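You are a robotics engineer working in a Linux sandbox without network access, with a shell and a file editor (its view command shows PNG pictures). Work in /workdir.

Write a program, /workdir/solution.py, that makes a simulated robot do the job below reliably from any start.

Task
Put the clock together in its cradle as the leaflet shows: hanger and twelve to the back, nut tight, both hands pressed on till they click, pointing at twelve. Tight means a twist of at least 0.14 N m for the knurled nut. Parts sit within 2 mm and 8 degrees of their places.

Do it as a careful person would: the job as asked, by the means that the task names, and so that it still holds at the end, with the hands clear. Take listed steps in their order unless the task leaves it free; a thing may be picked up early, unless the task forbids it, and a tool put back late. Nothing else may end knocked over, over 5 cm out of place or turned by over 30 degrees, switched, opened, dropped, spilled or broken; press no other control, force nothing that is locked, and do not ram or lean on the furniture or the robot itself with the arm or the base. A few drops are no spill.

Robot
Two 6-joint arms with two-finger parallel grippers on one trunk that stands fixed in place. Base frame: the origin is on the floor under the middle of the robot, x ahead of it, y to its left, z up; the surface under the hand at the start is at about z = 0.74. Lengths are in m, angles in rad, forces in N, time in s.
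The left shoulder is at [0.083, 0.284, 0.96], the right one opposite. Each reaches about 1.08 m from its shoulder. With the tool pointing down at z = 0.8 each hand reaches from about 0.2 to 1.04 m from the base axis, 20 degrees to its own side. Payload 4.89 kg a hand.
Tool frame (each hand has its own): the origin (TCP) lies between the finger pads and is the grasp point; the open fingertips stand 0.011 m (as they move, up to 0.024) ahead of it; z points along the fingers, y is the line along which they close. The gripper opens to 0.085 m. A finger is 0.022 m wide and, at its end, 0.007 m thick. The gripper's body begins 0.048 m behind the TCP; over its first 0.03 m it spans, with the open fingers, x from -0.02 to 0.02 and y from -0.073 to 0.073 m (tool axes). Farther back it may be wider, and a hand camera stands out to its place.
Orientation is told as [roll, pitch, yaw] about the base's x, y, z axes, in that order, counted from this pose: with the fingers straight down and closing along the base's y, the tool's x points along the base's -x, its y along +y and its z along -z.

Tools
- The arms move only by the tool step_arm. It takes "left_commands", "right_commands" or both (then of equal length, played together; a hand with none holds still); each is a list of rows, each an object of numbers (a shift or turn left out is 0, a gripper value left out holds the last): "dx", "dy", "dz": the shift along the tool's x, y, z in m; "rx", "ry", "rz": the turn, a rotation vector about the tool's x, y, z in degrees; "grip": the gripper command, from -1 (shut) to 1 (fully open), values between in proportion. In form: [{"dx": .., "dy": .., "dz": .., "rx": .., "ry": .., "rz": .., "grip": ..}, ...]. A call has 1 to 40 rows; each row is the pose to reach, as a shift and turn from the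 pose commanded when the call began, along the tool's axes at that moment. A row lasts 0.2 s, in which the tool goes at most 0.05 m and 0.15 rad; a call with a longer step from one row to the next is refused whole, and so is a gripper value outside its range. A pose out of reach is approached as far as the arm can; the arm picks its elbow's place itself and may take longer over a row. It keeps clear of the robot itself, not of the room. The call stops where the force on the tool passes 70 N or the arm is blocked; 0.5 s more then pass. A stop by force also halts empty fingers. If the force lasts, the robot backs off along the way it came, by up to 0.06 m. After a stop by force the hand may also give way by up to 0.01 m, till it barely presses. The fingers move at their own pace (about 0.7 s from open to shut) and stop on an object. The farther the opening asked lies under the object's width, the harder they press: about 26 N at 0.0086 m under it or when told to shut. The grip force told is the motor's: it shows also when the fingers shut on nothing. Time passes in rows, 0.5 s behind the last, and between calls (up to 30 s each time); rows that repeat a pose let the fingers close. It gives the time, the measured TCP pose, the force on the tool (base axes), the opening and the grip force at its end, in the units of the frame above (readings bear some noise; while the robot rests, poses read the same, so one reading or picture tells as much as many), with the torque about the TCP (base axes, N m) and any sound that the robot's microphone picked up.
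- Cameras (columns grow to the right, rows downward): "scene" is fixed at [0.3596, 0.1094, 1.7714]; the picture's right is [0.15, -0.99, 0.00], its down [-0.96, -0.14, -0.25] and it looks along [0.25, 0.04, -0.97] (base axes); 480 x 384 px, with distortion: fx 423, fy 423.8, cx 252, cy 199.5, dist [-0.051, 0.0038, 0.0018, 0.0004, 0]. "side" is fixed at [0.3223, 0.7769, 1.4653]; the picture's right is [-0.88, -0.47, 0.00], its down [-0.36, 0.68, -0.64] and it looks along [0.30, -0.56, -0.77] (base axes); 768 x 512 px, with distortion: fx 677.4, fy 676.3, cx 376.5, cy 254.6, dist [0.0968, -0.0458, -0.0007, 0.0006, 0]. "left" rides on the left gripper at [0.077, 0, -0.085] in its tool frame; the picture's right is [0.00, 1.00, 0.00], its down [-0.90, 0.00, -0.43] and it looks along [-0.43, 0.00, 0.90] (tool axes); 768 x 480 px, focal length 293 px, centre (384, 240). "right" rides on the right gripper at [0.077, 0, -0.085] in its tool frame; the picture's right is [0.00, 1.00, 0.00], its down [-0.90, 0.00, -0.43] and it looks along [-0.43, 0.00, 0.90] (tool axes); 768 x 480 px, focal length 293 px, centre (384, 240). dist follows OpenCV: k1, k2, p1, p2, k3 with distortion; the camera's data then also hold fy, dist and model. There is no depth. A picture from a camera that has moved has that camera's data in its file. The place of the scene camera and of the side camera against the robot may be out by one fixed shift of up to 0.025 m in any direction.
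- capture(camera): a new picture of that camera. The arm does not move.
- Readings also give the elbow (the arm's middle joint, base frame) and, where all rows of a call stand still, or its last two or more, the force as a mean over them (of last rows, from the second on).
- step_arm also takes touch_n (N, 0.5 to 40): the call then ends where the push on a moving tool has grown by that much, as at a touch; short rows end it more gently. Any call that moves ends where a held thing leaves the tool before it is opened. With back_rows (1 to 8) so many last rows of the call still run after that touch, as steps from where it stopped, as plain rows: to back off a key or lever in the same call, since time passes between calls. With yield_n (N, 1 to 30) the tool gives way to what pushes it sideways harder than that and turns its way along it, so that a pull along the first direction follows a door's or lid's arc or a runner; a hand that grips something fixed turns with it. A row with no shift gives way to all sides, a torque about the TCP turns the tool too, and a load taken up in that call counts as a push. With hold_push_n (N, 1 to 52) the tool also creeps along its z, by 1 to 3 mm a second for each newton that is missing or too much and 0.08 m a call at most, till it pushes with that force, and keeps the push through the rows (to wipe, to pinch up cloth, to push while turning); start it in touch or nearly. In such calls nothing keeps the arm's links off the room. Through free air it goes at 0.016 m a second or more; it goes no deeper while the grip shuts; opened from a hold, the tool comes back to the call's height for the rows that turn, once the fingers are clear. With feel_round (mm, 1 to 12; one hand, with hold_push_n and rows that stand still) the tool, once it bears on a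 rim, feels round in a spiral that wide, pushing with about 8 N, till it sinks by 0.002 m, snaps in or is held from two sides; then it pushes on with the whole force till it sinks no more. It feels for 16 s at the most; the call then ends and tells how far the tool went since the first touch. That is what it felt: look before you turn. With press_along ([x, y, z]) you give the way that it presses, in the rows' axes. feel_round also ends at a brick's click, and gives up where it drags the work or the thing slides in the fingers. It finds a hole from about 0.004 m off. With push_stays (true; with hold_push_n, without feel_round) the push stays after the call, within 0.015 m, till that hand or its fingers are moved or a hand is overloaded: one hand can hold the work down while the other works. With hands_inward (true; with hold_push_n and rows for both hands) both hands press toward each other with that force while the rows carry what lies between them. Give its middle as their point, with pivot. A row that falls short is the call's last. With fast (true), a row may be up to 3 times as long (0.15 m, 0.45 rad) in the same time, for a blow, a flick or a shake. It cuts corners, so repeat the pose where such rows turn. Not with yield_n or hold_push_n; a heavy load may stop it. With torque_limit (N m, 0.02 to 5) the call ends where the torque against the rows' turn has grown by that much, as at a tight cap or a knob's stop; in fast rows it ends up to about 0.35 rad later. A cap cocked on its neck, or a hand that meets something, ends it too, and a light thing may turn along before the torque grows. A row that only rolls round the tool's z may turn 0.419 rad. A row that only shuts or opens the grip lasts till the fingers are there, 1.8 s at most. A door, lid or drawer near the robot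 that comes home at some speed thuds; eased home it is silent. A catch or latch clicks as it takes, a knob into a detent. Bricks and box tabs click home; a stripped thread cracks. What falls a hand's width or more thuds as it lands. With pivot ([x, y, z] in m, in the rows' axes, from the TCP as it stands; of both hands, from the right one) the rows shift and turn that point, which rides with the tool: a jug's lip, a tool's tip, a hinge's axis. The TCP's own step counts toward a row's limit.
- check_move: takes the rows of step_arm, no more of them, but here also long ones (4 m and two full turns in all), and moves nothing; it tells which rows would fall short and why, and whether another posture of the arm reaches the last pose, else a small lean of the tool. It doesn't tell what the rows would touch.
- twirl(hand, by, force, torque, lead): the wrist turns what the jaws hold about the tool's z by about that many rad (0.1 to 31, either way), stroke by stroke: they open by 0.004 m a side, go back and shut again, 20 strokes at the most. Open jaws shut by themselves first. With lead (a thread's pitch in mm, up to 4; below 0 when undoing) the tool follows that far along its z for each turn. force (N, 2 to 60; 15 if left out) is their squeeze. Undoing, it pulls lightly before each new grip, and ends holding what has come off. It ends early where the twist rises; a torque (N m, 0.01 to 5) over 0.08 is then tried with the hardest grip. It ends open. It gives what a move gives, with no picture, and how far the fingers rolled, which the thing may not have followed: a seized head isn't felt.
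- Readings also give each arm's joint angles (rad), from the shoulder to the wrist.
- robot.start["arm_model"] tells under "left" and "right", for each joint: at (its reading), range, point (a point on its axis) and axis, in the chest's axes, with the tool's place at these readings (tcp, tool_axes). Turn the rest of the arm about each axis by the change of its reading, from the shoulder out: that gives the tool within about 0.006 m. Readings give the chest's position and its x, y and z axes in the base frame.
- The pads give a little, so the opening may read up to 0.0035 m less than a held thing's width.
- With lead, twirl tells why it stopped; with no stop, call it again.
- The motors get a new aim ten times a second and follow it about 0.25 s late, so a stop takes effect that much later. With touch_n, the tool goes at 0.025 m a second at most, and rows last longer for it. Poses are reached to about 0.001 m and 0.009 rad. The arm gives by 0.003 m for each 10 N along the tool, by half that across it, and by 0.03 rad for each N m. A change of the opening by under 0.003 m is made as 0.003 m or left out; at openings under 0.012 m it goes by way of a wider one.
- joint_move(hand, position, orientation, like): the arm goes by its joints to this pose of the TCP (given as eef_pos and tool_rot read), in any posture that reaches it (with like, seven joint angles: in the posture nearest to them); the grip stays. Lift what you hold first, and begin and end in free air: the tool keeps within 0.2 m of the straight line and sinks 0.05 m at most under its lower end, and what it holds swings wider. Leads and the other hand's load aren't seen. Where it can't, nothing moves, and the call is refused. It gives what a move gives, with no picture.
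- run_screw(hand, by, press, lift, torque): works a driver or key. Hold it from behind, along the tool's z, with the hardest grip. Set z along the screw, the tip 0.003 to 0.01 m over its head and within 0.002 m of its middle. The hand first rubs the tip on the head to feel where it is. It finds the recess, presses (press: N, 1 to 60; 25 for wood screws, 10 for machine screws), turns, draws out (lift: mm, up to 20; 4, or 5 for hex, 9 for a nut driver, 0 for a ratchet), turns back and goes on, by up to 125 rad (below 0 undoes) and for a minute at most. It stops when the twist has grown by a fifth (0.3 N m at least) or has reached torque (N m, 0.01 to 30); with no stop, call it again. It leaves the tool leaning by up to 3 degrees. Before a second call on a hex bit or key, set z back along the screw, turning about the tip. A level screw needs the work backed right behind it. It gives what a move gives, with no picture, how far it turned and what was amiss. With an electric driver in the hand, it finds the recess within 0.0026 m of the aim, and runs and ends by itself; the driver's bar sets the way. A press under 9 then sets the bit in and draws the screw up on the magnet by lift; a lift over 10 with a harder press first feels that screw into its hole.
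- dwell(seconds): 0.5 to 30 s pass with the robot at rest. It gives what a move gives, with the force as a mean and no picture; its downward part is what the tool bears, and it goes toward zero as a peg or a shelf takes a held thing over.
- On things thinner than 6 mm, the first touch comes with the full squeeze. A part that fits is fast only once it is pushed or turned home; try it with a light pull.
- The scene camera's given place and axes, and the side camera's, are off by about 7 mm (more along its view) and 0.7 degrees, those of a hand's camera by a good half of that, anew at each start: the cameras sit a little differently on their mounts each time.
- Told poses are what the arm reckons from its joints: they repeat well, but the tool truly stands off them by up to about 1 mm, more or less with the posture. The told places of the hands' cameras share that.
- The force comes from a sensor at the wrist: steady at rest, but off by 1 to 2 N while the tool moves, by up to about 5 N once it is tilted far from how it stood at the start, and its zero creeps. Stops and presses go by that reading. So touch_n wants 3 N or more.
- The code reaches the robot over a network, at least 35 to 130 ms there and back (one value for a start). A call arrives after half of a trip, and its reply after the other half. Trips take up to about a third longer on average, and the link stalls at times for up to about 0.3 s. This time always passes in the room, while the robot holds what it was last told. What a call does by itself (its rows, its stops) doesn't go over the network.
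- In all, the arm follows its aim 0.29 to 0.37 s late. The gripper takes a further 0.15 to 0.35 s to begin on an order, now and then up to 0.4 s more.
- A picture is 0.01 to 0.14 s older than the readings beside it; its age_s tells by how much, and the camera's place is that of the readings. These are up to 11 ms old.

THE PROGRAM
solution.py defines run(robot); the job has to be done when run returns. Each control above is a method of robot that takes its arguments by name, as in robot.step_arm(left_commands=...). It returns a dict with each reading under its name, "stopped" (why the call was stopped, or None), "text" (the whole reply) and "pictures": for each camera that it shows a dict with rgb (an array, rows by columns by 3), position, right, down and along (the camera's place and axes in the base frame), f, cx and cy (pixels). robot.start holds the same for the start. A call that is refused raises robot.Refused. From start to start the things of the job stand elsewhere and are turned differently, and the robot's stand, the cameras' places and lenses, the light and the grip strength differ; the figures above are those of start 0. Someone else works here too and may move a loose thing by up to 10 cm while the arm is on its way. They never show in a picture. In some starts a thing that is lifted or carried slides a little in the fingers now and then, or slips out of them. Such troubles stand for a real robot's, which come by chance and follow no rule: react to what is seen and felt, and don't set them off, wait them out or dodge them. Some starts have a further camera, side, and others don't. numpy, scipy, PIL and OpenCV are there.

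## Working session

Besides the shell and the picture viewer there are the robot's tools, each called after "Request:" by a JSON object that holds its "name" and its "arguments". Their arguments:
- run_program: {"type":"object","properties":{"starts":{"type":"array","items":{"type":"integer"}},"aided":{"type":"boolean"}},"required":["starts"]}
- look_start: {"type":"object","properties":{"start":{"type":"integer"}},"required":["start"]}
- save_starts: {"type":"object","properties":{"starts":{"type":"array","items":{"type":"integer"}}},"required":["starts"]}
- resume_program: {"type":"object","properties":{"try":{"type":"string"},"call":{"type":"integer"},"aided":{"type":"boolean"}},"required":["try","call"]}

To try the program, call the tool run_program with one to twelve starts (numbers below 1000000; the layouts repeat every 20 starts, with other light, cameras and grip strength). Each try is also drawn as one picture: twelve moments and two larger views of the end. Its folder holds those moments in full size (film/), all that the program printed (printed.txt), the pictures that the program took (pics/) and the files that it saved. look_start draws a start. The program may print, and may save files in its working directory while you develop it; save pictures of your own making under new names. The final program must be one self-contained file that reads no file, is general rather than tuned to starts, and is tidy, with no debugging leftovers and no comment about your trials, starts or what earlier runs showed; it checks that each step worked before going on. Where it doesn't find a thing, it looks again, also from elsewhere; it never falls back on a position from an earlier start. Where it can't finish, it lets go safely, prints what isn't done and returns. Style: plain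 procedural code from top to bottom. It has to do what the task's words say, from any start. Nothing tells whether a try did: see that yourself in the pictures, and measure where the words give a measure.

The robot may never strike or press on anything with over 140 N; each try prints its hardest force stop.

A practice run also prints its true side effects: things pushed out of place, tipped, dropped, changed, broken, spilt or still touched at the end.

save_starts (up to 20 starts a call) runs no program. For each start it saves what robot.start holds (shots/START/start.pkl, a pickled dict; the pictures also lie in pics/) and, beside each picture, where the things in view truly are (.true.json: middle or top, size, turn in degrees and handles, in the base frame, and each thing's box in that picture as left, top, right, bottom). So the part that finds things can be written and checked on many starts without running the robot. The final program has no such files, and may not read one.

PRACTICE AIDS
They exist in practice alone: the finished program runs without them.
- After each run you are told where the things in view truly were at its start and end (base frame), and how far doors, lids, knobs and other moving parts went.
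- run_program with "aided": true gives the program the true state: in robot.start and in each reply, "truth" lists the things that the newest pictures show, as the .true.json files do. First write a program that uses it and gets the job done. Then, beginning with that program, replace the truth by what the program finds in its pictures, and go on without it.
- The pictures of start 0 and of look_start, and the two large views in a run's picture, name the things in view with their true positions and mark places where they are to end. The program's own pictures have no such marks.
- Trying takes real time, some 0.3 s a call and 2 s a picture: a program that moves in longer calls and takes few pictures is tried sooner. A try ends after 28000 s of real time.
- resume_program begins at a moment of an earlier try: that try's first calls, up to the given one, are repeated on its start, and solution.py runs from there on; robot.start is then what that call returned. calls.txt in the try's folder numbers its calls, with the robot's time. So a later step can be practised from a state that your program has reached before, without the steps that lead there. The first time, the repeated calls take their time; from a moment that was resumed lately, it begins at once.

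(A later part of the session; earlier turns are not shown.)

```bash
cd /workdir; cat src/10_motion.py src/20_camera.py src/30_shapes.py
```

```text
import cv2
import numpy as np
from scipy.optimize import least_squares
from scipy.spatial.transform import Rotation

UP = np.array([0.0, 0.0, 1.0])
TOOL_DOWN = np.diag([-1.0, 1.0, -1.0])
FULL_OPENING = 0.085
TIP = 0.0241                    # fingertips ahead of the TCP, jaws half shut or less
GIVE = 0.00055                  # how far the arm's aim lies beyond the tool for each N of a push
TRAVEL_HEIGHT = 0.92
BASES = {'left': np.array([0.06, 0.42]), 'right': np.array([0.06, -0.42])}
PARKING = {'left': np.array([0.4, 0.66, 1.06, 0, 0, 0]), 'right': np.array([0.4, -0.6, 1.06, 0, 0, 0])}
CAMERA_PLACE = np.array([0.077, 0.0, -0.085])
CAMERA_AXES = np.array([[0.0, -0.90283, -0.43], [1.0, 0.0, 0.0], [0.0, -0.43, 0.90283]])

now = {}                        # the latest readings
sounds = []                     # what the microphone has picked up
aim = {}                        # per hand: commanded x, y, z, roll, pitch, yaw
mount = {}                      # per hand: the camera's shift and turn off its told mount
balance = {}                    # per hand: colour gains that make the table grey
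world = {}                      # per part: its pose when last seen
carried = {}                    # per hand that holds a part: the part's name and its pose in the tool's frame


class Trouble(Exception):
    """A step that could not be done."""


def wrap(angle):
    return (angle + np.pi) % (2 * np.pi) - np.pi


def unit(vector):
    return vector / np.maximum(np.linalg.norm(vector, axis=-1, keepdims=True), 1e-12)


def heading(angle):
    return np.array([np.cos(angle), np.sin(angle), 0.0])


def turn(rpy):
    return Rotation.from_euler('xyz', rpy).as_matrix()


def tool_axes(pose):
    return turn(pose[3:]) @ TOOL_DOWN


def tool_pose(place, yaw=0.0, pitch=0.0, roll=0.0):
    return np.r_[place, roll, pitch, yaw]


def raised(pose, by):
    return pose + np.r_[0.0, 0.0, by, 0.0, 0.0, 0.0]


def backed(pose, by):
    return pose - np.r_[by * tool_axes(pose)[:, 2], 0.0, 0.0, 0.0]


def bearing(hand, place):
    """Direction and distance of a place from the arm's base."""
    out = place[:2] - BASES[hand]
    return np.arctan2(out[1], out[0]), np.linalg.norm(out)


def read_pose(hand):
    pose = np.r_[now[hand + '_eef_pos'], now[hand + '_tool_rot']]
    if hand in aim:
        pose[5] = aim[hand][5] + wrap(pose[5] - aim[hand][5])
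    return pose


def path(start, goal, step):
    count = max(np.linalg.norm(goal[:3] - start[:3]) / step, np.abs(goal[3:] - start[3:]).sum() / 0.14, 1)
    return list(np.linspace(start, goal, int(np.ceil(count)) + 1)[1:])


def rows_for(hand, poses):
    axes = tool_axes(aim[hand])
    rows = []
    for pose in poses:
        shift = axes.T @ (pose[:3] - aim[hand][:3])
        twist = Rotation.from_matrix(axes.T @ tool_axes(pose)).as_rotvec(degrees=True)
        rows.append(dict(zip(('dx', 'dy', 'dz', 'rx', 'ry', 'rz'), map(float, [*shift, *twist]))))
    return rows


def note(reply):
    now.clear()
    now.update(reply)
    sounds.append(str(reply.get('heard')))


def play(robot, hand, poses, **options):
    """Run the tool through these poses, as far as it gets. Gives the reason for a stop, or None."""
    for first in range(0, len(poses), 20):
        part = poses[first:first + 20]
        note(robot.step_arm(**{hand + '_commands': rows_for(hand, part)}, **options))
        aim[hand] = part[-1].copy()
        miss = read_pose(hand) - aim[hand]
        if now['stopped'] or np.linalg.norm(miss[:3]) > 0.005 or np.abs(miss[3:]).max() > 0.05:
            aim[hand] += miss
            break
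    return now['stopped']


def move(robot, hand, *goals, step=0.04):
    """Move through free air by way of these poses and come to rest. Gives whether the last was reached."""
    for route in (goals, goals[-1:]):
        poses = [aim[hand]]
        for goal in route:
            poses += path(poses[-1], goal, step)
        stop = play(robot, hand, poses[1:] + [poses[-1]] * 2)
        if stop:
            raise Trouble(f'the {hand} arm stopped: {stop}')
        miss = read_pose(hand) - goals[-1]
        if np.linalg.norm(miss[:3]) < 0.0015 and np.abs(miss[3:]).max() < 0.02:
            aim[hand] += 0.4 * miss
            return True
        log('miss', hand, miss * 1000)
        aim[hand] = read_pose(hand)
        if np.linalg.norm(miss[:3]) > 0.03:
            break
    return False


def go(robot, hand, *goals, step=0.04):
    if not move(robot, hand, *goals, step=step):
        raise Trouble(f'a pose is out of the {hand} arm\'s reach')


def within_reach(hand, pose):
    """The pose of the upright tool, drawn toward the arm's base if the arm is too short for it."""
    ahead, distance = bearing(hand, pose)
    return pose - np.r_[max(0.0, distance - 0.893 + 0.3 * (pose[2] - 0.92)) * heading(ahead), 0.0, 0.0, 0.0]


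def travel(robot, hand, goal, height=TRAVEL_HEIGHT):
    """Go up, across and down to a pose. Gives whether it was reached."""
    if np.linalg.norm(goal[:2] - aim[hand][:2]) < 0.003:
        return move(robot, hand, goal)
    ends = [within_reach(hand, raised(pose, max(0.0, height - pose[2]))) for pose in (aim[hand], goal)]
    return move(robot, hand, *ends, goal)


def park(robot, hand):
    if np.linalg.norm(aim[hand][:3] - PARKING[hand][:3]) > 0.03:
        travel(robot, hand, PARKING[hand], 1.0)


def approach(robot, hand, goal, touch=4.0, step=0.004):
    """Go straight toward a pose till something is felt. Gives whether something was."""
    return play(robot, hand, path(aim[hand], goal, step) + [goal], touch_n=touch) is not None


def push(robot, hand, force, **options):
    """Bear down along the fingers with this force."""
    play(robot, hand, [aim[hand]] * 10, hold_push_n=force, **options)
    aim[hand] = backed(read_pose(hand), -GIVE * force)


def set_jaws(robot, hand, opening):
    command = float(np.clip(2 * opening / FULL_OPENING - 1, -1, 1))
    for _ in range(3):
        note(robot.step_arm(**{hand + '_commands': [{'grip': command}]}))
        if not now['stopped']:
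            return


def look(robot, hand):
    picture = robot.capture(camera=hand)['pictures'][hand]
    axes = np.column_stack([picture['right'], picture['down'], picture['along']])
    return {'hand': hand, 'rgb': np.asarray(picture['rgb']), 'f': picture['f'],
            'centre': np.array([picture['cx'], picture['cy']]), 'opening': now[hand + '_width'],
            'place': np.array(now[hand + '_eef_pos']),
            'axes': Rotation.from_matrix(axes @ CAMERA_AXES.T).as_matrix()}


def camera(view, error=None):
    """Place and axes of the camera that took this view."""
    error = mount[view['hand']] if error is None else error
    return (view['place'] + view['axes'] @ (CAMERA_PLACE + error[:3]),
            view['axes'] @ Rotation.from_rotvec(error[3:]).as_matrix() @ CAMERA_AXES)


def project(view, points, error=None):
    place, axes = camera(view, error)
    local = (points - place) @ axes
    return local[..., :2] / np.maximum(local[..., 2:], 1e-3) * view['f'] + view['centre']


def sample(image, pixels):
    grid = pixels.astype(np.float32).reshape(len(pixels), -1, 2)
    values = cv2.remap(image, grid, None, cv2.INTER_LINEAR, borderMode=cv2.BORDER_REPLICATE)
    return values.reshape(pixels.shape[:-1] + image.shape[2:])


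def colours(view):
    """The picture with its colour cast taken out."""
    if 'colours' not in view:
        view['colours'] = view['rgb'].astype(np.float32) * balance[view['hand']]
    return view['colours']


def set_balance(hand, views):
    """Most of what a survey shows is grey table."""
    pixels = np.concatenate([v['rgb'][20:280:4, 100:-100:4].reshape(-1, 3) for v in views]).astype(float) + 1
    grey = np.median(pixels / pixels.mean(1, keepdims=True), 0)
    balance[hand] = (1 / 255 / grey).astype(np.float32)


def clear_of_gripper(view):
    """Mask of the picture's pixels that show neither the fingers nor the gripper's body."""
    if 'clear' not in view:
        mask = np.full(view['rgb'].shape[:2], 255, np.uint8)
        half = view['opening'] / 2
        tip = TIP - 0.013 * max(0.0, (half - 0.02) / 0.0225) ** 2
        margin = 0.0007 if mount[view['hand']].any() else 0.005
        finger = [(0.011, half - margin, tip + margin), (0.011, half + 0.008 + margin, tip + margin),
                  (0.012, half + 0.016 + margin, tip - 0.03), (0.012, half - margin, tip - 0.04)]
        linkage = [(0.016, half + 0.003, tip - 0.03), (0.02, half + 0.036, tip - 0.03),
                   (0.02, 0.08, -0.055), (0.02, min(half, 0.012), -0.05)]
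        body = [(0.02, -0.08, -0.042), (0.02, 0.08, -0.042), (0.02, 0.08, -0.07), (0.02, -0.08, -0.07)]
        for part in (finger, linkage, body):
            for side in (-1, 1):
                corners = np.array([(sign * x, side * y, z) for x, y, z in part for sign in (-1, 1)])
                pixels = project(view, view['place'] + corners @ view['axes'].T)
                cv2.fillConvexPoly(mask, cv2.convexHull(np.round(pixels).astype(np.int32)), 0)
        mask[:3], mask[-3:], mask[:, :3], mask[:, -3:] = 0, 0, 0, 0
        view['clear'] = mask
    return view['clear']


# The parts. Each has its origin in the middle of its top face and its x axis toward
# the hanger, the twelve or the tip. Outlines are given in mm.

def frame(place, axes=np.eye(3)):
    matrix = np.eye(4)
    matrix[:3, :3], matrix[:3, 3] = axes, place
    return matrix


def placed(pose, points):
    return points @ pose[:3, :3].T + pose[:3, 3]


def yaw_of(pose):
    return np.arctan2(pose[1, 0], pose[0, 0])


def tilt_of(pose):
    return np.arccos(np.clip(pose[2, 2], -1, 1))


def arc(radius, middle=(0, 0), first=0.0, last=360.0, count=24):
    angles = np.radians(np.linspace(first, last, count + 1))
    return np.c_[np.cos(angles), np.sin(angles)] * radius + middle


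def rounded_square(half, radius):
    signs = ((1, 1), (-1, 1), (-1, -1), (1, -1))
    corners = [arc(radius, np.multiply(s, half - radius), 90 * i, 90 * i + 90, 6) for i, s in enumerate(signs)]
    return np.vstack(corners + [corners[0][:1]])


def trace(line, z, gap):
    """Evenly spaced points along a line, and the normals to the right of its way."""
    line = np.asarray(line, float)
    length = np.r_[0, np.cumsum(np.linalg.norm(np.diff(line, axis=0), axis=1))]
    count = max(2, int(length[-1] / gap))
    at = (np.arange(count) + 0.5) * length[-1] / count
    points, ahead, behind = (np.c_[np.interp(at + d, length, line[:, 0]), np.interp(at + d, length, line[:, 1])]
                             for d in (0, gap / 3, -gap / 3))
    way = unit(ahead - behind)
    return np.c_[points, np.full(count, z)] / 1000, np.c_[way[:, 1], -way[:, 0], np.zeros(count)]


def wall(line, top, bottom, gap=1.0, crease=False):
    """Edges of an upright wall: its top shows where it faces away (1), its foot where it faces the camera (-1)."""
    edges = [(*trace(line, top, gap), 0 if crease else 1)]
    return edges if bottom is None else edges + [(*trace(line, bottom, gap), -1)]


def spots(lines, z=0.0, gap=2.0):
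    return np.vstack([trace(line, z, gap)[0] for line in lines])


def circle(radius, middle=(0, 0)):
    return arc(radius, middle, count=72)


def leanings(yaws=(0,), lean=0.0):
    flat = [turn([0, 0, np.radians(yaw)]) for yaw in yaws]
    return np.array(flat + [Rotation.from_rotvec(lean * heading(a)).as_matrix()
                            for a in np.arange(12 if lean else 0) * np.pi / 6])


def ring_shape(colour, outer, inner, height):
    face = spots([circle(inner + 1.8), circle((inner + outer) / 2), circle(outer - 1.6)])
    cues = [(colour, face, spots([circle(outer + 1.8), circle(outer + 3.5)]))]
    if colour != 'dark':
        cues.append((colour, face, spots([circle(1.0), circle(inner - 1.7)], gap=1.0)))
    thick = height > 3
    edges = wall(circle(outer), -0.2, 0.2 - height, 0.7, thick)
    edges += wall(circle(inner)[::-1], -0.2, None if thick else 0.2 - height, 0.7, thick)
    return {'cues': cues, 'edges': edges, 'turns': leanings(lean=0.55), 'round': True, 'height': height / 1000}


def hand_shape(colour, hole, root, waist, widest, length):
    upper = np.array([(length, 0.4), (waist, widest), (6.6, root)])
    tail = np.array([(-6.6, 3.2), (-18, 4.2), (-18, -4.2), (-6.6, -3.2)])
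    blade = np.vstack([upper[::-1] * [1, -1], upper])
    hub = wall(circle(7.1), -0.2, None, 0.5, True) + wall(circle(hole)[::-1], -0.1, None, 0.6, True)
    for first in (40, 220):
        hub += wall(arc(7.1, first=first, last=first + 100), -0.2, -5.8, 0.7)[1:]
    edges, overturned = (hub + wall(blade, top, top - 1.9, 1.5) + wall(tail, top, top - 1.9) for top in (-4.0, -0.1))
    cues = [(colour, spots([circle(5.0)]), spots([arc(10.5, first=a, last=a + 100) for a in (40, 220)]))]
    cues.append(('dark', spots([circle(hole / 4)], -0.5, 0.8), spots([circle(5.0)])))
    for first, last in ((-16, -9), (9, length / 2), (length / 2, length - 10)):
        inside = spots([[(first, y), (last, y)] for y in (-1, 1)], -3)
        cues.append((colour, inside, spots([[(first, y), (last, y)] for y in (-8.5, 8.5)], -3)))
    return {'cues': cues, 'marks': cues[2:], 'edges': edges, 'overturned': overturned,
            'turns': leanings(range(0, 360, 3)), 'height': 0.006, 'length': length / 1000}


def movement_shape():
    hanger = [(28, -8.9), (50, -8.9), (50, 8.9), (28, 8.9)]
    body = spots([rounded_square(25, 6), rounded_square(20, 5)], gap=5)
    bush = np.array([(0, 0, z / 1000) for z in range(2, 15, 2)])
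    cues = [('dark', body, spots([rounded_square(37, 14)], -8, 5)), ('yellow', bush, body)]
    return {'cues': cues, 'edges': wall(rounded_square(28, 7.5), -0.3, -15.7, 1.5), 'posts': SHAFT,
            'hanger': wall(hanger, -0.5, -1.8) + wall(circle(3.9, (42, 0))[::-1], -0.5, -1.8),
            'turns': leanings(range(0, 90, 5)), 'height': 0.016}


def cradle_shape():
    edges, clips = wall(rounded_square(33.7, 1.5), -0.4, None, 2.0), []
    for index, signs in enumerate(((1, 1), (-1, 1), (-1, -1), (1, -1))):
        inner, middle, outer = (arc(r, np.multiply(signs, 20.8), 90 * index, 90 * index + 90) for r in (7.7, 9.7, 11.7))
        edges += wall(np.vstack([outer, inner[::-1], outer[:1]]), 7, 0, 0.8)
        clips.append(middle)
    top = spots([rounded_square(8, 4), rounded_square(20, 14), circle(25)], gap=5)
    return {'cues': [('wood', top, spots([clip], 6.5)) for clip in clips], 'edges': edges,
            'turns': leanings(range(-45, 45, 3))}


def dial_shape():
    hours = [80 * heading(np.pi / 6 * hour)[:2] for hour in range(1, 12)]
    between = [80 * heading(np.pi / 6 * (hour + 0.5))[:2] for hour in range(12)]
    edges = wall(circle(89.9), -0.3, -5.7, 6.0)
    for dot in hours:
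        edges += wall(circle(2.7, dot), 0, None, 1.2, True)
    gaps = spots([circle(1.0, middle) for middle in between], gap=3)
    cues = [('blue', spots([circle(86), circle(74)], gap=8), spots([circle(96), circle(100)], -3, 8))]
    marks = [('yellow', spots([circle(0.8, dot) for dot in hours], gap=2), gaps),
             ('yellow', spots([[(73, -4), (73, 4), (75, 3), (75, -3)]], gap=1.5), gaps)]
    return {'cues': cues, 'marks': marks, 'edges': edges, 'turns': leanings(), 'height': 0.006}


SHAFT = [(0.0039, 0.002, 0.014), (0.0026, 0.0185, 0.023), (0.00175, 0.0255, 0.029)]    # radius, from, to
SHAPES = {'cradle': cradle_shape(), 'movement': movement_shape(), 'dial': dial_shape(),
          'rubber washer': ring_shape('dark', 13, 4.4, 2), 'brass washer': ring_shape('yellow', 10.5, 4.4, 1.6),
          'nut': ring_shape('pale', 10.4, 4.2, 7),
          'hour hand': hand_shape('yellow', 2.9, 3.3, 35, 5.2, 53),
          'minute hand': hand_shape('pale', 2.0, 3.1, 50, 3.9, 75)}
```

```bash
cd /workdir; cat src/40_vision.py src/45_calibrate.py src/48_measure.py src/50_find.py
```

```text
def channel(view, name):
    """A picture of one colour quality, scaled so that a clear difference is about 2."""
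    if name not in view:
        red, green, blue = cv2.split(cv2.GaussianBlur(colours(view), (0, 0), 0.6))
        most = np.maximum(np.maximum(red, green), blue) + 0.05
        if name == 'dark':
            view[name] = -np.log(most) / 0.14
        elif name == 'pale':
            view[name] = np.log(np.minimum(np.minimum(red, green), blue) + 0.05) / 0.06
        elif name == 'yellow':
            view[name] = np.clip(np.minimum(2 * green - red - blue, red - blue) / most, 0, 0.25) / 0.04
        elif name == 'blue':
            view[name] = np.clip((blue - red) / most, 0, 0.16) / 0.04
        else:
            view[name] = np.clip((red - blue) / most, 0, 0.4) / 0.07
    return view[name]


def likeness(view, cues, places, turns):
    """For each pose, how well the colours on and beside the part differ as they should (1 at best)."""
    scores = []
    for name, on, off in cues:
        pixels = project(view, places[:, None] + np.vstack([on, off]) @ turns.transpose(0, 2, 1))
        values = sample(channel(view, name), pixels)
        seen = sample(clear_of_gripper(view), pixels) > 250
        level = (values[:, :len(on)].mean(1) + values[:, len(on):].mean(1)) / 2
        votes = np.tanh(values - level[:, None]) * seen
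        scores.append((votes[:, :len(on)].mean(1) - votes[:, len(on):].mean(1)) / 2)
    return (np.min(scores, 0) + np.mean(scores, 0)) / 2


def candidates(view, cues, middle, reach, count):
    """Places on the level of middle where the part's colours, averaged over all its turns, fit best."""
    name, on, off = cues[0]
    size = np.linalg.norm(off[:, :2], axis=1).max()
    cell = np.clip(size / 16, 0.001, 0.002)
    steps = np.arange(-int(reach / cell), int(reach / cell) + 1) * cell
    grid = middle + steps[:, None, None] * [1, 0, 0] + steps[None, :, None] * [0, 1, 0]
    pixels = project(view, grid)
    span = np.arange(-int(size / cell) - 2, int(size / cell) + 3) * cell
    radii = np.hypot(span[:, None], span[None, :])
    weights = []
    for points in (on, off):
        weight = np.exp(-((radii[..., None] - np.linalg.norm(points[:, :2], axis=1)) / cell) ** 2).sum(2)
        weights.append((weight / weight.sum()).astype(np.float32))
    plan = sample(channel(view, name), pixels)
    inside, outside = (cv2.filter2D(plan, -1, weight) for weight in weights)
    unrest = np.sqrt(np.maximum(cv2.filter2D(plan * plan, -1, weights[0]) - inside ** 2, 0))
    score = (inside - outside) / (unrest + 1.5)
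    score[cv2.filter2D((sample(clear_of_gripper(view), pixels) > 250).astype(np.float32), -1, weights[0]) < 0.7] = 0
    peaks = np.argwhere((score == cv2.dilate(score, np.ones((9, 9)))) & (score > 0.25))
    peaks = sorted(peaks, key=lambda peak: -score[tuple(peak)])[:count]
    return [grid[tuple(peak)] for peak in peaks], cell


def detect(view, kind, middle, reach, count=8):
    """Likely poses of a part in one view, as (score, pose), the best first."""
    shape = SHAPES[kind]
    places, cell = candidates(view, shape['cues'], middle, reach, count)
    around = np.array([(x, y, 0) for x in range(-2, 3) for y in range(-2, 3)])
    found = []
    for place in places:
        turns = shape['turns']
        for step in (2.0 * cell, cell, 0.4 * cell):
            pairs = np.array([(a, t) for a in range(len(around)) for t in range(len(turns))])
            scores = likeness(view, shape['cues'], place + step * around[pairs[:, 0]], turns[pairs[:, 1]])
            order = pairs[np.argsort(-scores)]
            place, turns = place + step * around[order[0, 0]], turns[list(dict.fromkeys(order[:, 1]))[:6]]
        found.append((scores.max(), frame(place, turns[0])))
    return sorted(found, key=lambda item: -item[0])


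def shown_edges(view, edges, posts, pose):
    """The points of the part's edges that this view can show, and the ways in which the edges run there."""
    eye = pose[:3, :3].T @ (camera(view)[0] - pose[:3, 3])
    points, ways = [], []
    for spot, normal, side in edges:
        keep = side * np.sum((eye - spot) * normal, axis=1) <= 0
        points.append(spot[keep])
        ways.append(np.cross(UP, normal[keep]))
    for radius, low, high in posts:
        heights = np.arange(low, high, 0.0005)[:, None]
        for sign in (-1, 1):
            points.append(sign * radius * unit(np.cross(UP, eye)) + heights * UP)
            ways.append(np.ones_like(heights) * UP)
    return np.vstack(points), np.vstack(ways)


def drawn_edges(view, edges, posts, pose):
    """The part's edge points that no finger hides, with their pixels and their normals in the picture."""
    points, ways = shown_edges(view, edges, posts, pose)
    pixels = project(view, placed(pose, points))
    along = unit(project(view, placed(pose, points + 1e-4 * ways)) - pixels)
    keep = sample(clear_of_gripper(view), pixels) > 250
    return points[keep], pixels[keep], along[keep, ::-1] * [1, -1]


def contrast(view, pixels, normal):
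    """How much the colour changes across these pixels."""
    if 'smooth' not in view:
        view['smooth'] = cv2.GaussianBlur(colours(view), (0, 0), 0.6)
    ahead, behind = (sample(view['smooth'], pixels + side * normal) for side in (0.75, -0.75))
    return np.linalg.norm(ahead - behind, axis=-1) / (np.linalg.norm(ahead + behind, axis=-1) ** 0.5 + 0.1)


def snap(views, edges, posts, pose, reach, depth=0.0, step=0.0005):
    """Shift a pose, by reach within the part's plane and by depth out of it, to where its edges meet most contrast."""
    across, up = (np.arange(-int(far / step), int(far / step) + 1) * step for far in (reach, depth))
    shifts = np.array([(x, y, z) for x in across for y in across for z in up])
    score = -np.linalg.norm(shifts, axis=1)
    for view in views:
        points, _, normal = drawn_edges(view, edges, posts, pose)
        if len(points):
            every = len(points) // 150 + 1
            pixels = project(view, placed(pose, points[::every] + shifts[:, None]))
            score += np.tanh(contrast(view, pixels, normal[::every]) / 0.08).mean(1)
    return pose @ frame(shifts[score.argmax()])


def find_edges(view, edges, posts, pose, reach):
    """Look across each expected edge for the real one. Gives the points seen, their pixels, normals and strengths."""
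    points, pixels, normal = drawn_edges(view, edges, posts, pose)
    if not len(points):
        return points, pixels, normal, np.zeros(0)
    offsets = np.arange(-reach - 0.25, reach + 0.26, 0.25)
    slope = contrast(view, pixels[:, None] + offsets[:, None] * normal[:, None], normal[:, None])
    peak = (slope[:, 1:-1] >= slope[:, :-2]) & (slope[:, 1:-1] > slope[:, 2:])
    merit = peak * slope[:, 1:-1] * np.exp(-(offsets[1:-1] / reach) ** 2)
    rows, best = np.arange(len(points)), merit.argmax(1) + 1
    before, top, after = slope[rows, best - 1], slope[rows, best], slope[rows, best + 1]
    offset = offsets[best] + 0.125 * np.clip((after - before) / np.maximum(2 * top - before - after, 1e-6), -1, 1)
    strength = np.clip((top - 0.012) / 0.04, 0, 1) * peak.any(1)
    return points, pixels + offset[:, None] * normal, normal, strength


def nudged(pose, change, axes):
    return frame(pose[:3, 3] + axes @ change[:3], Rotation.from_rotvec(axes @ change[3:]).as_matrix() @ pose[:3, :3])


def fit(views, edges, posts, start, spread, axes=np.eye(3), reaches=(4, 3, 2, 1.5)):
    """Refine a pose till the part's edges lie on those in the views.

    spread tells how far start may be off, along and about axes. Gives the pose and the share of edges met.
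    """
    change, pose, support = np.zeros(6), start, 0.0
    for reach in reaches:
        hits = [find_edges(view, edges, posts, pose, reach) for view in views]
        strength = np.concatenate([hit[3] for hit in hits])
        if len(strength) < 12:
            return start, 0.0

        def misses(trial):
            at = nudged(start, trial, axes)
            return np.concatenate([np.sum((project(view, placed(at, points)) - pixels) * normal, axis=1)
                                   for view, (points, pixels, normal, _) in zip(views, hits)])

        for _ in range(4):
            miss = misses(change)
            slopes = np.column_stack([(misses(change + step) - miss) / 1e-6 for step in np.eye(6) * 1e-6])
            weight = strength / (1 + (miss / (0.3 * reach)) ** 2)
            stiffness = slopes.T @ (slopes * weight[:, None]) + np.diag(1 / np.square(spread))
            change = change - np.linalg.solve(stiffness, slopes.T @ (weight * miss) + change / np.square(spread))
        pose = nudged(start, change, axes)
        support = np.mean(strength * np.exp(-(misses(change) / 0.9) ** 2))
    return pose, support


def calibrate(hand, views, edges, guesses):
    """Work out how the camera sits on its mount from many views of a few small round things.

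    Gives whether the views agree.
    """
    mount[hand] = np.zeros(6)
    state = np.r_[mount[hand], np.ravel(guesses)]
    for reach in (0.012, 0.002, 0.001):
        sightings = []
        for view in views:
            for index, place in enumerate(state[6:].reshape(-1, 3)):
                pose = snap([view], edges, [], frame(place), reach)
                pose, support = fit([view], edges, [], pose, [0.003] * 3 + [1e-5] * 3, reaches=(3, 2, 1.5))
                if support > 0.5:
                    sightings.append((view, index, project(view, pose[:3, 3])))
        if len({id(view) for view, _, _ in sightings}) < 0.75 * len(views):
            return False

        def misses(trial):
            places = trial[6:].reshape(-1, 3)
            seen = [(project(view, places[index], trial[:6]) - pixel) / 0.25 for view, index, pixel in sightings]
            return np.r_[np.ravel(seen), trial[:3] / 0.004, trial[3:6] / 0.008, (places - guesses).ravel() / 0.02]

        state = least_squares(misses, state, loss='soft_l1', x_scale=0.001).x
        mount[hand] = state[:6]
        for view in views:
            view.pop('clear', None)
    log('cal', hand, mount[hand] * 1000, len(sightings), np.sqrt(np.mean(misses(state)[:2 * len(sightings)] ** 2)) * .25)
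    return np.median(np.abs(misses(state)[:2 * len(sightings)])) < 4


def sightings(views, kind, levels):
    """Poses of a part in these distant views, the likeliest first. On a small part, two views have to agree."""
    seen, reach = [], 0.42 if kind == 'dial' else 0.33
    for number, view in enumerate(views):
        ahead = view['place'] - 0.03 * view['axes'][:, 0]
        for level in levels:
            seen += [(score, number, pose) for score, pose in detect(view, kind, np.r_[ahead[:2], level], reach, 16)]
    ranked = []
    for own, _, pose in seen:
        scores = np.zeros(len(views))
        for score, number, other in seen:
            if np.linalg.norm(other[:3, 3] - pose[:3, 3]) < 0.012:
                scores[number] = max(scores[number], score)
        third, second = np.sort(scores)[-3:-1]
        if (own if kind == 'dial' else second) > 0.5 and own == scores.max():
            ranked.append((own + second + 0.3 * third, pose))
    return [pose for _, pose in sorted(ranked, key=lambda item: -item[0])]


def agreement(views, cues, places, turns):
    return np.mean([likeness(view, cues, places, turns) for view in views], 0)


def refine(views, kind, pose):
    """Fit a part to close views, lying flat unless it clearly leans. Gives its pose and the share of edges met."""
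    shape = SHAPES[kind]
    edges, posts = shape['edges'], shape.get('posts', [])
    spin = 1e-5 if shape.get('round') else 0.1
    flat = frame(pose[:3, 3], turn([0, 0, yaw_of(pose)]))
    flat = fit(views, edges, posts, snap(views, edges, posts, flat, 0.002, 0.002), [0.003] * 3 + [1e-5, 1e-5, spin])
    free = fit(views, edges, posts, snap(views, edges, posts, pose, 0.002, 0.002), [0.003] * 3 + [0.2, 0.2, spin])
    return free if tilt_of(free[0]) > (0.2 if shape.get('round') else 0.05) and free[1] > flat[1] + 0.04 else flat


def orient(views, kind, pose):
    """Turn a pose so that its x axis points to the dial's twelve, a hand's tip or the movement's hanger."""
    shape = SHAPES[kind]
    if 'marks' in shape:
        turns = pose[:3, :3] @ leanings(np.arange(0, 360, 0.5))
        scores = agreement(views, shape['marks'], np.tile(pose[:3, 3], (len(turns), 1)), turns)
        return frame(pose[:3, 3], turns[scores.argmax()])
    if 'hanger' in shape:
        poses = [pose @ frame(np.zeros(3), quarter) for quarter in leanings(range(0, 360, 90))]
        return max(poses, key=lambda at: fit(views, shape['hanger'], [], at, [1e-4] * 6, reaches=(1.5,))[1])
    return pose


def upside_down(views, kind, pose):
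    """Whether a clock hand's blade shows level with the top of its hub, instead of with its foot."""
    if 'overturned' not in SHAPES[kind]:
        return False
    right, wrong = (fit(views, SHAPES[kind][side], [], pose, [0.003] * 3 + [0.1] * 3)[1] for side in ('edges', 'overturned'))
    log('side', right, wrong)
    return wrong > right + 0.02


def rubber_shows(views, seat):
    """On the black movement, the rubber washer shows only as a darker line: its rim on the side of the camera."""
    middles = seat[:3, 3] + np.array([(x, y, -3) for x in range(-4, 5) for y in range(-4, 5)]) * 0.0004
    depths = []
    for view in views:
        toward = camera(view)[0] - seat[:3, 3]
        ways = np.array([heading(np.arctan2(toward[1], toward[0]) + angle) for angle in np.linspace(-1.4, 1.4, 40)])
        inner, rim, outer = (sample(channel(view, 'dark'), project(view, middles[:, None] + radius * ways))
                             for radius in (0.0115, 0.013, 0.0145))
        depths.append(rim - np.maximum(inner, outer))
    log('rubber line', np.median(np.hstack(depths), axis=1).max())
    return np.median(np.hstack(depths), axis=1).max() > 0.08


def measure(views, kind, middle, reach):
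    """The pose of a part within reach of middle, from close views from different sides, or None."""
    cues = SHAPES[kind]['cues']
    best, merit = None, 0.35
    for view in views:
        for score, pose in detect(view, kind, middle, reach, 6)[:2]:
            ray = unit(pose[:3, 3] - camera(view)[0])
            places = pose[:3, 3] + np.arange(-0.024, 0.0241, 0.001)[:, None] * ray
            scores = agreement(views, cues, places, np.tile(pose[:3, :3], (len(places), 1, 1)))
            if scores.max() < 0.3:
                continue
            pose = frame(places[scores.argmax()], pose[:3, :3])
            pose, support = refine(views, kind, orient(views, kind, pose) if kind == 'dial' else pose)
            worth = support * max(0, agreement(views, cues, pose[None, :3, 3], pose[None, :3, :3])[0]) ** 0.5
            if worth > merit:
                best, merit = pose, worth
    return orient(views, kind, best) if kind == 'movement' and best is not None else best


SURVEY_SPOTS = ((0.46, -0.2), (0.46, -0.45), (0.62, -0.45), (0.62, -0.2), (0.62, 0.05), (0.56, 0.27), (0.42, 0.3),
                (0.46, 0.05))
SURVEY_HEIGHT = 1.05
LOW, HIGH = 0.752, 0.824        # levels of things on the table or board, and on the cradle or dial
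ON_POSTS = 0.757                # where top faces lie at first, except for these:
LEVELS = {'cradle': 0.804, 'dial': 0.821, 'nut': 0.751}
CALIBRATION_VIEWS = [((0, 0, 0.12), 0, 0), ((0.03, 0.06, 0.13), 60, 0), ((0, 0, 0.045), 120, 0),
                     ((0, 0, 0.075), 80, 28), ((0, 0, 0.075), 80, -28), ((0, 0, 0.075), 0, -28),
                     ((0, 0, 0.075), 0, 28), ((0, 0, 0.045), 0, 0), ((0.03, -0.06, 0.13), -60, 0),
                     ((0, 0, 0.045), -110, 0)]      # the target in the tool's axes, yaw, pitch


def survey(robot, offset=0.0):
    """Views of the whole table from high up."""
    park(robot, 'left')
    views = []
    for x, y in SURVEY_SPOTS:
        pose = tool_pose([x + offset, y - offset, SURVEY_HEIGHT], 8 * offset)
        travel(robot, 'right', within_reach('right', pose), SURVEY_HEIGHT)
        views.append(look(robot, 'right'))
    return views


def possible(kind, pose):
    """Whether a part can lie at this pose: not in another's place, in the air, or on the leaflet behind the cradle."""
    apart = {name: np.linalg.norm(pose[:2, 3] - other[:2, 3]) for name, other in world.items() if name not in (kind, 'board')}
    if 'cradle' in apart:
        behind, aside = pose[:2, 3] - world['cradle'][:2, 3]
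        if behind > 0.13 and abs(aside) < 0.28:
            return False
    if pose[2, 3] > 0.79:
        return kind in ('cradle', 'dial') or any(apart.get(name, 1.0) < 0.095 for name in ('cradle', 'dial', 'rest'))
    return all(distance > (0.052 if name == 'movement' else 0.014) or world[name][2, 3] > 0.79
               for name, distance in apart.items())


def find_parts(robot):
    """Note roughly where the parts lie."""
    views = survey(robot)
    set_balance('right', views)
    for kind in SHAPES:
        poses = [pose for pose in sightings(views, kind, [LEVELS.get(kind, ON_POSTS)]) if possible(kind, pose)]
        if poses:
            world[kind] = poses[0]
        log(kind, world.get(kind))
    on_board = [world[kind][:3, 3] for kind in SHAPES if kind in world and kind not in (*LEVELS, 'movement')]
    if on_board:
        world['board'] = frame(np.mean(on_board, 0))


def places_to_look(robot, kind):
    """Where a part may be: where it was last seen, wherever new surveys show its like, or on the clock."""
    if kind in world:
        yield world[kind][:3, 3]
    for offset in (0.05, -0.05):
        poses = sightings(survey(robot, offset), kind, {LEVELS.get(kind, ON_POSTS), 0.745, HIGH})
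        places = []
        for pose in poses:
            if possible(kind, pose) and all(np.linalg.norm(pose[:2, 3] - place[:2]) > 0.05 for place in places):
                places.append(pose[:3, 3])
        yield from places[:3]
        if offset > 0 and 'cradle' in world:
            yield np.r_[world['cradle'][:2, 3], HIGH]


def nearer_hand(kind, place):
    """The right arm does the work, except on the dial's rest and where only the left one gets."""
    far = bearing('right', place)[1] > max(0.86, bearing('left', place)[1])
    return 'left' if kind == 'dial' or (kind == 'movement' and far) else 'right'


def views_from_above(robot, hand, place, height=0.11, swings=(1.0, -1.0)):
    """Views of a place from several sides, with the fingertips higher than anything they could meet."""
    park(robot, 'left' if hand == 'right' else 'right')
    spot = np.r_[place[:2], max(place[2] + height, 0.885)]
    views = []
    for yaw in sorted(swings, reverse=bool(aim[hand][5] > 0)):
        travel(robot, hand, within_reach(hand, tool_pose(spot, yaw)))
        views.append(look(robot, hand))
    return views


def locate(robot, kind, hand=None, swings=(1.0, -1.0)):
    """Find a part and measure its pose from close by. Gives the views that show it."""
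    for place in places_to_look(robot, kind):
        for _ in range(3):
            views = views_from_above(robot, hand or nearer_hand(kind, place), place, swings=swings)
            poses = (measure(views, kind, np.r_[place[:2], level], 0.125) for level in (place[2], LOW, HIGH))
            pose = next((pose for pose in poses if pose is not None and possible(kind, pose)), None)
            log('locate', kind, pose)
            if pose is None:
                break
            if np.linalg.norm(pose[:2, 3] - place[:2]) < 0.025:
                world[kind] = pose
                return views
            place = pose[:3, 3]
    world.pop(kind, None)
    raise Trouble(f'the {kind} was not found')


def calibrate_camera(robot, hand, kind):
    """Measure the mount of a hand's camera on the rubber washer or on the dial's dots."""
    for _ in range(3):
        mount[hand] = np.zeros(6)
        locate(robot, kind, hand, swings=(0.0,))
        views = []
        for target, yaw, pitch in CALIBRATION_VIEWS:
            pose = tool_pose(world[kind][:3, 3], np.radians(yaw), np.radians(pitch))
            pose[:3] -= tool_axes(pose) @ target
            move(robot, hand, pose)
            views.append(look(robot, hand))
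        if kind == 'dial':
            edges, middles = wall(circle(2.7), 0, None, 0.5, True), [0.08 * heading(np.pi / 6 * h) for h in range(1, 12, 2)]
        else:
            edges, middles = SHAPES[kind]['edges'], [np.zeros(3)]
        if calibrate(hand, views, edges, placed(world[kind], np.array(middles))):
            return
    raise Trouble(f'the {hand} camera could not be calibrated')
```

```bash
cd /workdir; cat src/60_handle.py
```

```text
BUSH_TOP, PIN_TOP = 0.017, 0.030                # above the movement's top face, like the seats
SEATS = {'rubber washer': 0.002, 'dial': 0.008, 'brass washer': 0.0096, 'nut': 0.0166,
         'hour hand': 0.0237, 'minute hand': 0.0305}
STAND_OFF = {'nut': 0.0055, 'hour hand': 0.0013, 'minute hand': 0.0013}     # above the seat, till fastened
GRIPS = {'movement': (0.008, -0.003), 'rubber washer': (0.026, 0.007), 'brass washer': (0.021, 0.0065),
         'nut': (0.021, 0.006), 'hour hand': (0.0144, 0.006), 'minute hand': (0.0144, 0.0056),
         'dial': (0.006, 0.0)}                  # width, and depth of the fingertips under the top face
HUB_FLATS = 0.25                # the hands' hubs have facets: square to the blade, the fingers would meet two corners
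LEAN = 1.05                     # of the tool over a washer that lies flat: only the fingers' corners hold it
CORNER = np.array([-0.0115, 0.0, TIP - 0.0009])
TALL = {'cradle': 0.05, 'rest': 0.05, 'dial': 0.09}     # radii; a brush against the dial's rim tips the clock
GRIPPER = np.array([(x, y * span, z) for z, span in ((0.02, 0.03), (-0.005, 0.055), (-0.03, 0.068), (-0.06, 0.075))
                    for x in (-0.02, 0.02) for y in np.linspace(-1, 1, 7)]
                   + [(x, y, -0.065) for x in (0.06, 0.1) for y in (-0.025, 0.025)])
HANDS = ('hour hand', 'minute hand')
WASHERS = ('rubber washer', 'brass washer')


def seat_of(kind):
    if kind == 'movement':
        return world['cradle'] @ frame(0.0145 * UP)
    yaw = yaw_of(world['movement'])
    if kind in HANDS:
        yaw += wrap(yaw_of(world['dial']) - yaw) / 2
    return frame(world['movement'][:3, 3] + SEATS[kind] * UP, turn([0, 0, yaw]))


def tool_frame(hand):
    return frame(np.array(now[hand + '_eef_pos']), tool_axes(read_pose(hand)))


def pose_of(tool, near_yaw):
    roll, pitch, yaw = Rotation.from_matrix(tool[:3, :3] @ TOOL_DOWN).as_euler('xyz')
    return tool_pose(tool[:3, 3], near_yaw + wrap(yaw - near_yaw), pitch, roll)


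def lean_of(axis):
    """The shortest turn that takes the upright to this axis."""
    return Rotation.align_vectors([axis], [UP])[0].as_matrix()


def loaded(hand):
    """Whether the fingers press on something."""
    return now[hand + '_width'] > 0.0008 and now[hand + '_grip_force'] > 0.5


def holding(hand, kind):
    width = GRIPS[kind][0]
    return loaded(hand) and 0.7 * width < now[hand + '_width'] < width + 0.0025


def leaning(hand):
    return aim[hand][4] > 0.8


def shut_on(robot, hand, kind):
    """Grip a part. A hard squeeze would shoot rubber, or what the fingers' corners hold, out of them."""
    set_jaws(robot, hand, GRIPS[kind][0] - 0.0018 if kind == 'rubber washer' or leaning(hand) else 0.0)
    return holding(hand, kind)


def grip_pose(kind, yaw, lean, gap):
    """The tool's pose with the fingers' lowest point this far above the part's top face."""
    axis = world[kind][:3, 2]
    axes = lean_of(axis) @ turn([0, lean, yaw]) @ TOOL_DOWN
    return pose_of(frame(world[kind][:3, 3] + gap * axis - axes @ (CORNER if lean else TIP * UP), axes), yaw)


def clearance(pose):
    """The least gap between the gripper, come straight down to this pose, and the tall things on the table."""
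    points = pose[:3] + GRIPPER @ tool_axes(pose).T
    gaps = [np.linalg.norm(points[points[:, 2] < world[name][2, 3] + 0.015, :2] - world[name][:2, 3], axis=1) - radius
            for name, radius in TALL.items() if name in world]
    return np.concatenate(gaps).min(initial=0.02)


def grip_choices(hand, kind):
    """The tool's yaws for taking a part, its lean, and how deep the fingers go under the top face."""
    part, height = world[kind], SHAPES[kind]['height']
    depth = min(GRIPS[kind][1], height - 0.002) if part[2, 3] > 0.79 else GRIPS[kind][1]
    if kind in HANDS:
        return yaw_of(part) + np.array([0, 0, np.pi, np.pi]) + HUB_FLATS * np.array([1, -1, 1, -1]), 0.0, depth
    if tilt_of(part) > 0.15:
        return np.arctan2(part[1, 2], part[0, 2]) + np.array([0, np.pi]), 0.0, depth
    if kind in WASHERS and abs(part[2, 3] - ON_POSTS) > 0.004:
        return bearing(hand, part[:3, 3])[0] + np.linspace(-2.2, -0.4, 10), LEAN, height + 0.0015
    return np.radians(np.arange(0, 360, 5)), 0.0, depth


def plan_grip(hand, kind, tried):
    """The grip with the most room and the least strain on the wrist, or None if the gripper does not fit in."""
    part = world[kind]
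    yaws, lean, depth = grip_choices(hand, kind)
    ahead, onward = (bearing(hand, pose[:3, 3])[0] for pose in (part, world['cradle']))
    spin = 0.0 if SHAPES[kind].get('round') else yaw_of(world['cradle']) - yaw_of(part)
    others = [pose[:2, 3] for name, pose in world.items() if name not in (kind, 'board', *TALL)]
    plans = []
    for yaw in ahead + wrap(yaws - ahead):
        gap = clearance(grip_pose(kind, yaw, lean, -depth)) if part[2, 3] < 0.79 else 0.02
        spots = [part[:3, 3] + side * 0.022 * heading(yaw + np.pi / 2) for side in (-1, 1)]
        spots += [part[:3, 3] + back * heading(yaw) for back in (0.04, 0.07) if lean]
        room = min([np.linalg.norm(spot[:2] - other) - 0.025 for spot in spots for other in others] + [0.01])
        strain = abs(yaw - ahead + 1.75) if lean else max(abs(yaw - ahead), abs(wrap(yaw + spin - onward)))
        stale = sum(np.cos(yaw - bad) ** 4 for bad in tried)
        if gap > 0.003 and strain < 2.9:
            plans.append((gap + room - 0.002 * strain - 0.05 * max(0.0, strain - 2.1) - 0.03 * stale, yaw))
    return (max(plans)[1], lean, depth) if plans else None


def room_at(hand, kind, place):
    """How far a place on the table is from all that could be in the gripper's way, and from the arm's limits."""
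    berths = {'board': 0.15, **{name: radius + 0.08 for name, radius in TALL.items()}}
    gaps = [np.linalg.norm(place[:2] - pose[:2, 3]) - berths.get(name, 0.05)
            for name, pose in world.items() if name != kind]
    leaflet = np.linalg.norm(place[:2] - world['cradle'][:2, 3] - [0.24, 0.0]) - 0.25
    return min(*gaps, leaflet, place[0] - 0.36, place[1] + 0.56, 0.86 - bearing(hand, place)[1])


def drag_clear(robot, hand, kind):
    """Draw a part toward open table with the fingertips, reaching in at a slant."""
    place = world[kind][:3, 3]
    way = max(map(heading, np.arange(16) * np.pi / 8), key=lambda out: room_at(hand, kind, place + 0.04 * out))
    ahead = bearing(hand, place)[0]
    overs = [grip_pose(kind, ahead + swing, LEAN, 0.01) for swing in np.linspace(-2.6, 2.6, 27)]
    over = max(overs, key=lambda pose: clearance(pose) - 0.003 * abs(pose[5] - ahead + 1.75))
    log('drag', way, np.degrees(over[5]), clearance(over))
    if place[2] > 0.79 or clearance(over) < -0.035:
        raise Trouble(f'the {kind} lies where the fingers cannot get at it')
    back = np.r_[0.06 * heading(over[5]), 0.0, 0.0, 0.0]
    set_jaws(robot, hand, 0.011 if kind == 'movement' else 0.0)
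    travel(robot, hand, over + back)
    go(robot, hand, over, step=0.01)
    approach(robot, hand, raised(over, -0.014))
    pressed = raised(aim[hand], -0.003)
    play(robot, hand, [pressed] + path(pressed, pressed + np.r_[0.05 * way, 0.0, 0.0, 0.0], 0.005))
    move(robot, hand, raised(aim[hand], 0.015), raised(aim[hand], 0.015) + back)
    world[kind] = frame(place + 0.04 * way)


def support_of(view, kind, pose):
    """The share of a part's edges that a view shows at this pose."""
    shape = SHAPES[kind]
    return fit([view], shape['edges'], shape.get('posts', []), pose, [0.0005] * 3 + [0.005] * 3, reaches=(2, 1.5))[1]


def take(robot, hand, kind, views, plan, margin=0.013):
    """Bring the open fingers down round a part that these views show, and lift it. Gives whether that worked."""
    yaw, lean, depth = plan
    set_jaws(robot, hand, GRIPS[kind][0] + margin)
    travel(robot, hand, grip_pose(kind, yaw, lean, 0.11))
    if approach(robot, hand, grip_pose(kind, yaw, lean, 0.04 if kind == 'movement' else 0.015), step=0.01):
        return False
    views.append(look(robot, hand))
    pose = refine(views, kind, world[kind])[0]
    log('low look', pose, support_of(views[-1], kind, pose), 'yaw', np.degrees(yaw), 'lean', lean)
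    keep(kind, views[-1], pose)
    if support_of(views[-1], kind, pose) < 0.35:
        return False
    world[kind] = pose
    goal = grip_pose(kind, yaw, lean, -depth)
    approach(robot, hand, goal)
    view = look(robot, hand)
    log('at depth', (read_pose(hand) - goal) * 1000, support_of(view, kind, pose))
    keep(kind, view, pose)
    short = (read_pose(hand) - goal)[:3] @ pose[:3, 2]
    if short > max(0.0025, depth - SHAPES[kind]['height'] + 0.001) or support_of(view, kind, pose) < 0.25:
        return False
    if not shut_on(robot, hand, kind):
        set_jaws(robot, hand, GRIPS[kind][0] + margin)
        return False
    carried[hand] = kind, np.linalg.inv(tool_frame(hand)) @ pose
    go(robot, hand, raised(aim[hand], 0.025), step=0.01)
    return True


def release(robot, hand):
    kind, _ = carried.pop(hand)
    set_jaws(robot, hand, GRIPS[kind][0] + 0.013)
    move(robot, hand, backed(aim[hand], 0.045), step=0.015)


def put_down(robot, hand):
    """Lay the held part at the pose that is noted for it."""
    kind, held = carried[hand]
    near_yaw = aim[hand][5] if kind == 'dial' else bearing(hand, world[kind][:3, 3])[0]
    goal = pose_of(world[kind] @ np.linalg.inv(held), near_yaw)
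    travel(robot, hand, raised(goal, 0.045), 0.88)
    approach(robot, hand, raised(goal, -0.002))
    release(robot, hand)


def turn_over(robot, hand, kind):
    """Lay a clock hand on open table, stand it on its tip to just past the upright, and let it lie down."""
    spots = [np.array([x, y, 0.746]) for x in np.arange(0.42, 0.75, 0.03) for y in np.arange(-0.5, 0.2, 0.03)]
    spot = max(spots, key=lambda place: room_at(hand, kind, place))
    yaw = bearing(hand, spot)[0] - np.pi / 2
    world[kind] = frame(spot, turn([0, 0, yaw + np.pi]))
    put_down(robot, hand)
    views = locate(robot, kind)
    yaw += wrap(yaw_of(world[kind]) + np.pi - yaw)
    if take(robot, hand, kind, views, (yaw, LEAN, 0.006)):
        swing = [(LEAN, 0.1), (-0.8, 0.1), (-0.8, SHAPES[kind]['length'] - 0.003)]
        go(robot, hand, *(grip_pose(kind, yaw, lean, gap) for lean, gap in swing), step=0.02)
        release(robot, hand)
        world[kind] = frame(spot - 0.07 * heading(yaw))


def pick(robot, kind):
    """Take a part from above, if need be after dragging it clear or turning it over. Gives the hand that holds it."""
    tried = []
    for _ in range(7):
        views = locate(robot, kind)
        hand = views[0]['hand']
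        if kind == 'movement':
            locate(robot, 'cradle', hand)
        plan = plan_grip(hand, kind, tried)
        if plan is None or len(tried) == 2:
            drag_clear(robot, hand, kind)
            tried.clear()
        elif not take(robot, hand, kind, views, plan, 0.006 if tried else 0.013):
            tried.append(plan[0])
            move(robot, hand, backed(aim[hand], 0.06))
        elif upside_down(views, kind, world[kind]):
            turn_over(robot, hand, kind)
        else:
            return hand
    raise Trouble(f'the {kind} could not be gripped')


def seen_in_hand(view, kind, start, across, along):
    """Fit a held part to the view, searching so far across the fingers and along them."""
    shape = SHAPES[kind]
    edges, posts = shape['edges'] + shape.get('hanger', []), shape.get('posts', [])
    tilts = [0.05, 0.05, 1e-5] if kind in WASHERS else [0.01, 0.03, 1e-5 if kind == 'nut' else 0.1]
    pose = snap([view], edges, posts, start, across, along, across / 8)
    return fit([view], edges, posts, pose, [0.002, 0.001, 0.004 if along else 0.0003] + tilts, view['axes'])


def check_grip(robot, hand):
    """Look how the held part sits in the fingers. One that has slid has to be put down and taken anew."""
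    kind, held = carried[hand]
    if not holding(hand, kind):
        raise Trouble(f'the {kind} has slipped out')
    view = look(robot, hand)
    tool = frame(view['place'], view['axes'])
    expected = tool @ held
    starts = [expected @ frame(np.zeros(3), spin) for spin in leanings(range(-30, 31, 5) if kind in HANDS else [0])]
    near = max((seen_in_hand(view, kind, start, 0.003, 0.0) for start in starts), key=lambda found: found[1])
    far = seen_in_hand(view, kind, near[0], 0.008, 0.01)
    pose, support = max(near, far, key=lambda found: found[1])
    slide = np.linalg.norm(np.cross(pose[:3, 3] - expected[:3, 3], unit(expected[:3, 3] - camera(view)[0])))
    log('in hand', kind, (np.linalg.inv(tool) @ near[0])[:3, 3] * 1000, 'was', held[:3, 3] * 1000, near[0], 'support', near[1], far[1], 'slide', slide * 1000)
    keep(kind + ' in hand', view, near[0])
    if support < 0.4:
        raise Trouble(f'the {kind} is not seen in the fingers')
    carried[hand] = kind, np.linalg.inv(tool) @ (pose if slide > 0.0018 else near[0])
    if slide > 0.0018:
        raise Trouble(f'the {kind} has slid in the fingers')


def pose_to_seat(hand):
    """The tool's pose that puts the held part on its seat. A slight tilt in the fingers is taken for none."""
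    kind, held = carried[hand]
    seat = seat_of(kind) @ frame(np.zeros(3), turn([0, 0, -1.9 if leaning(hand) else 0.0]))
    axes = TOOL_DOWN @ held[:3, :3]
    lean = lean_of(axes[:, 2])
    spin = np.eye(3) if SHAPES[kind].get('round') else lean.T @ axes
    axes = TOOL_DOWN @ (lean if axes[2, 2] < np.cos(0.07) else np.eye(3)) @ spin
    return pose_of(seat @ np.linalg.inv(frame(held[:3, 3], axes)), bearing(hand, seat[:3, 3])[0])


def bring_near(robot, hand):
    """Carry a part from the right toward the cradle low over the table, keeping in front of the leaflet."""
    x, y = world['cradle'][:2, 3] - [0.02, 0.19]
    if aim[hand][1] < y:
        height = max(aim[hand][2], 0.8)
        travel(robot, hand, np.r_[min(x, aim[hand][0]), y, height, aim[hand][3:]], height)


def set_down(robot, hand, kind):
    """Lower the held part into the cradle or down the shaft: a washer to the bush, others till they need fastening."""
    height = SHAPES[kind]['height']
    hover = 0.03 if kind == 'movement' else PIN_TOP - SEATS[kind] + height + 0.012
    stop = BUSH_TOP - SEATS[kind] + height + 0.001 if kind in WASHERS else STAND_OFF.get(kind, 0.0)
    slack = 0.0026 if SHAPES[kind].get('round') else 0.0015
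    for _ in range(3):
        check_grip(robot, hand)
        bring_near(robot, hand)
        over = raised(pose_to_seat(hand), hover)
        travel(robot, hand, over, over[2])
        check_grip(robot, hand)
        seated = pose_to_seat(hand)
        go(robot, hand, raised(seated, hover - 0.007), step=0.01)
        approach(robot, hand, raised(seated, stop - (0.0 if kind in WASHERS else 0.002)))
        log('lowered', (read_pose(hand) - raised(seated, stop)) * 1000)
        for aid in ({'yield_n': 1.0}, {'feel_round': 2.5}):
            if kind not in WASHERS and holding(hand, kind) and read_pose(hand)[2] > seated[2] + stop + slack:
                push(robot, hand, 7.0, **aid)
                log('pushed', aid, (read_pose(hand) - raised(seated, stop)) * 1000)
        if holding(hand, kind) and read_pose(hand)[2] < seated[2] + stop + slack:
            return
        go(robot, hand, raised(aim[hand], seated[2] + hover - aim[hand][2]), step=0.01)
    raise Trouble(f'the {kind} does not go down to its seat')
```

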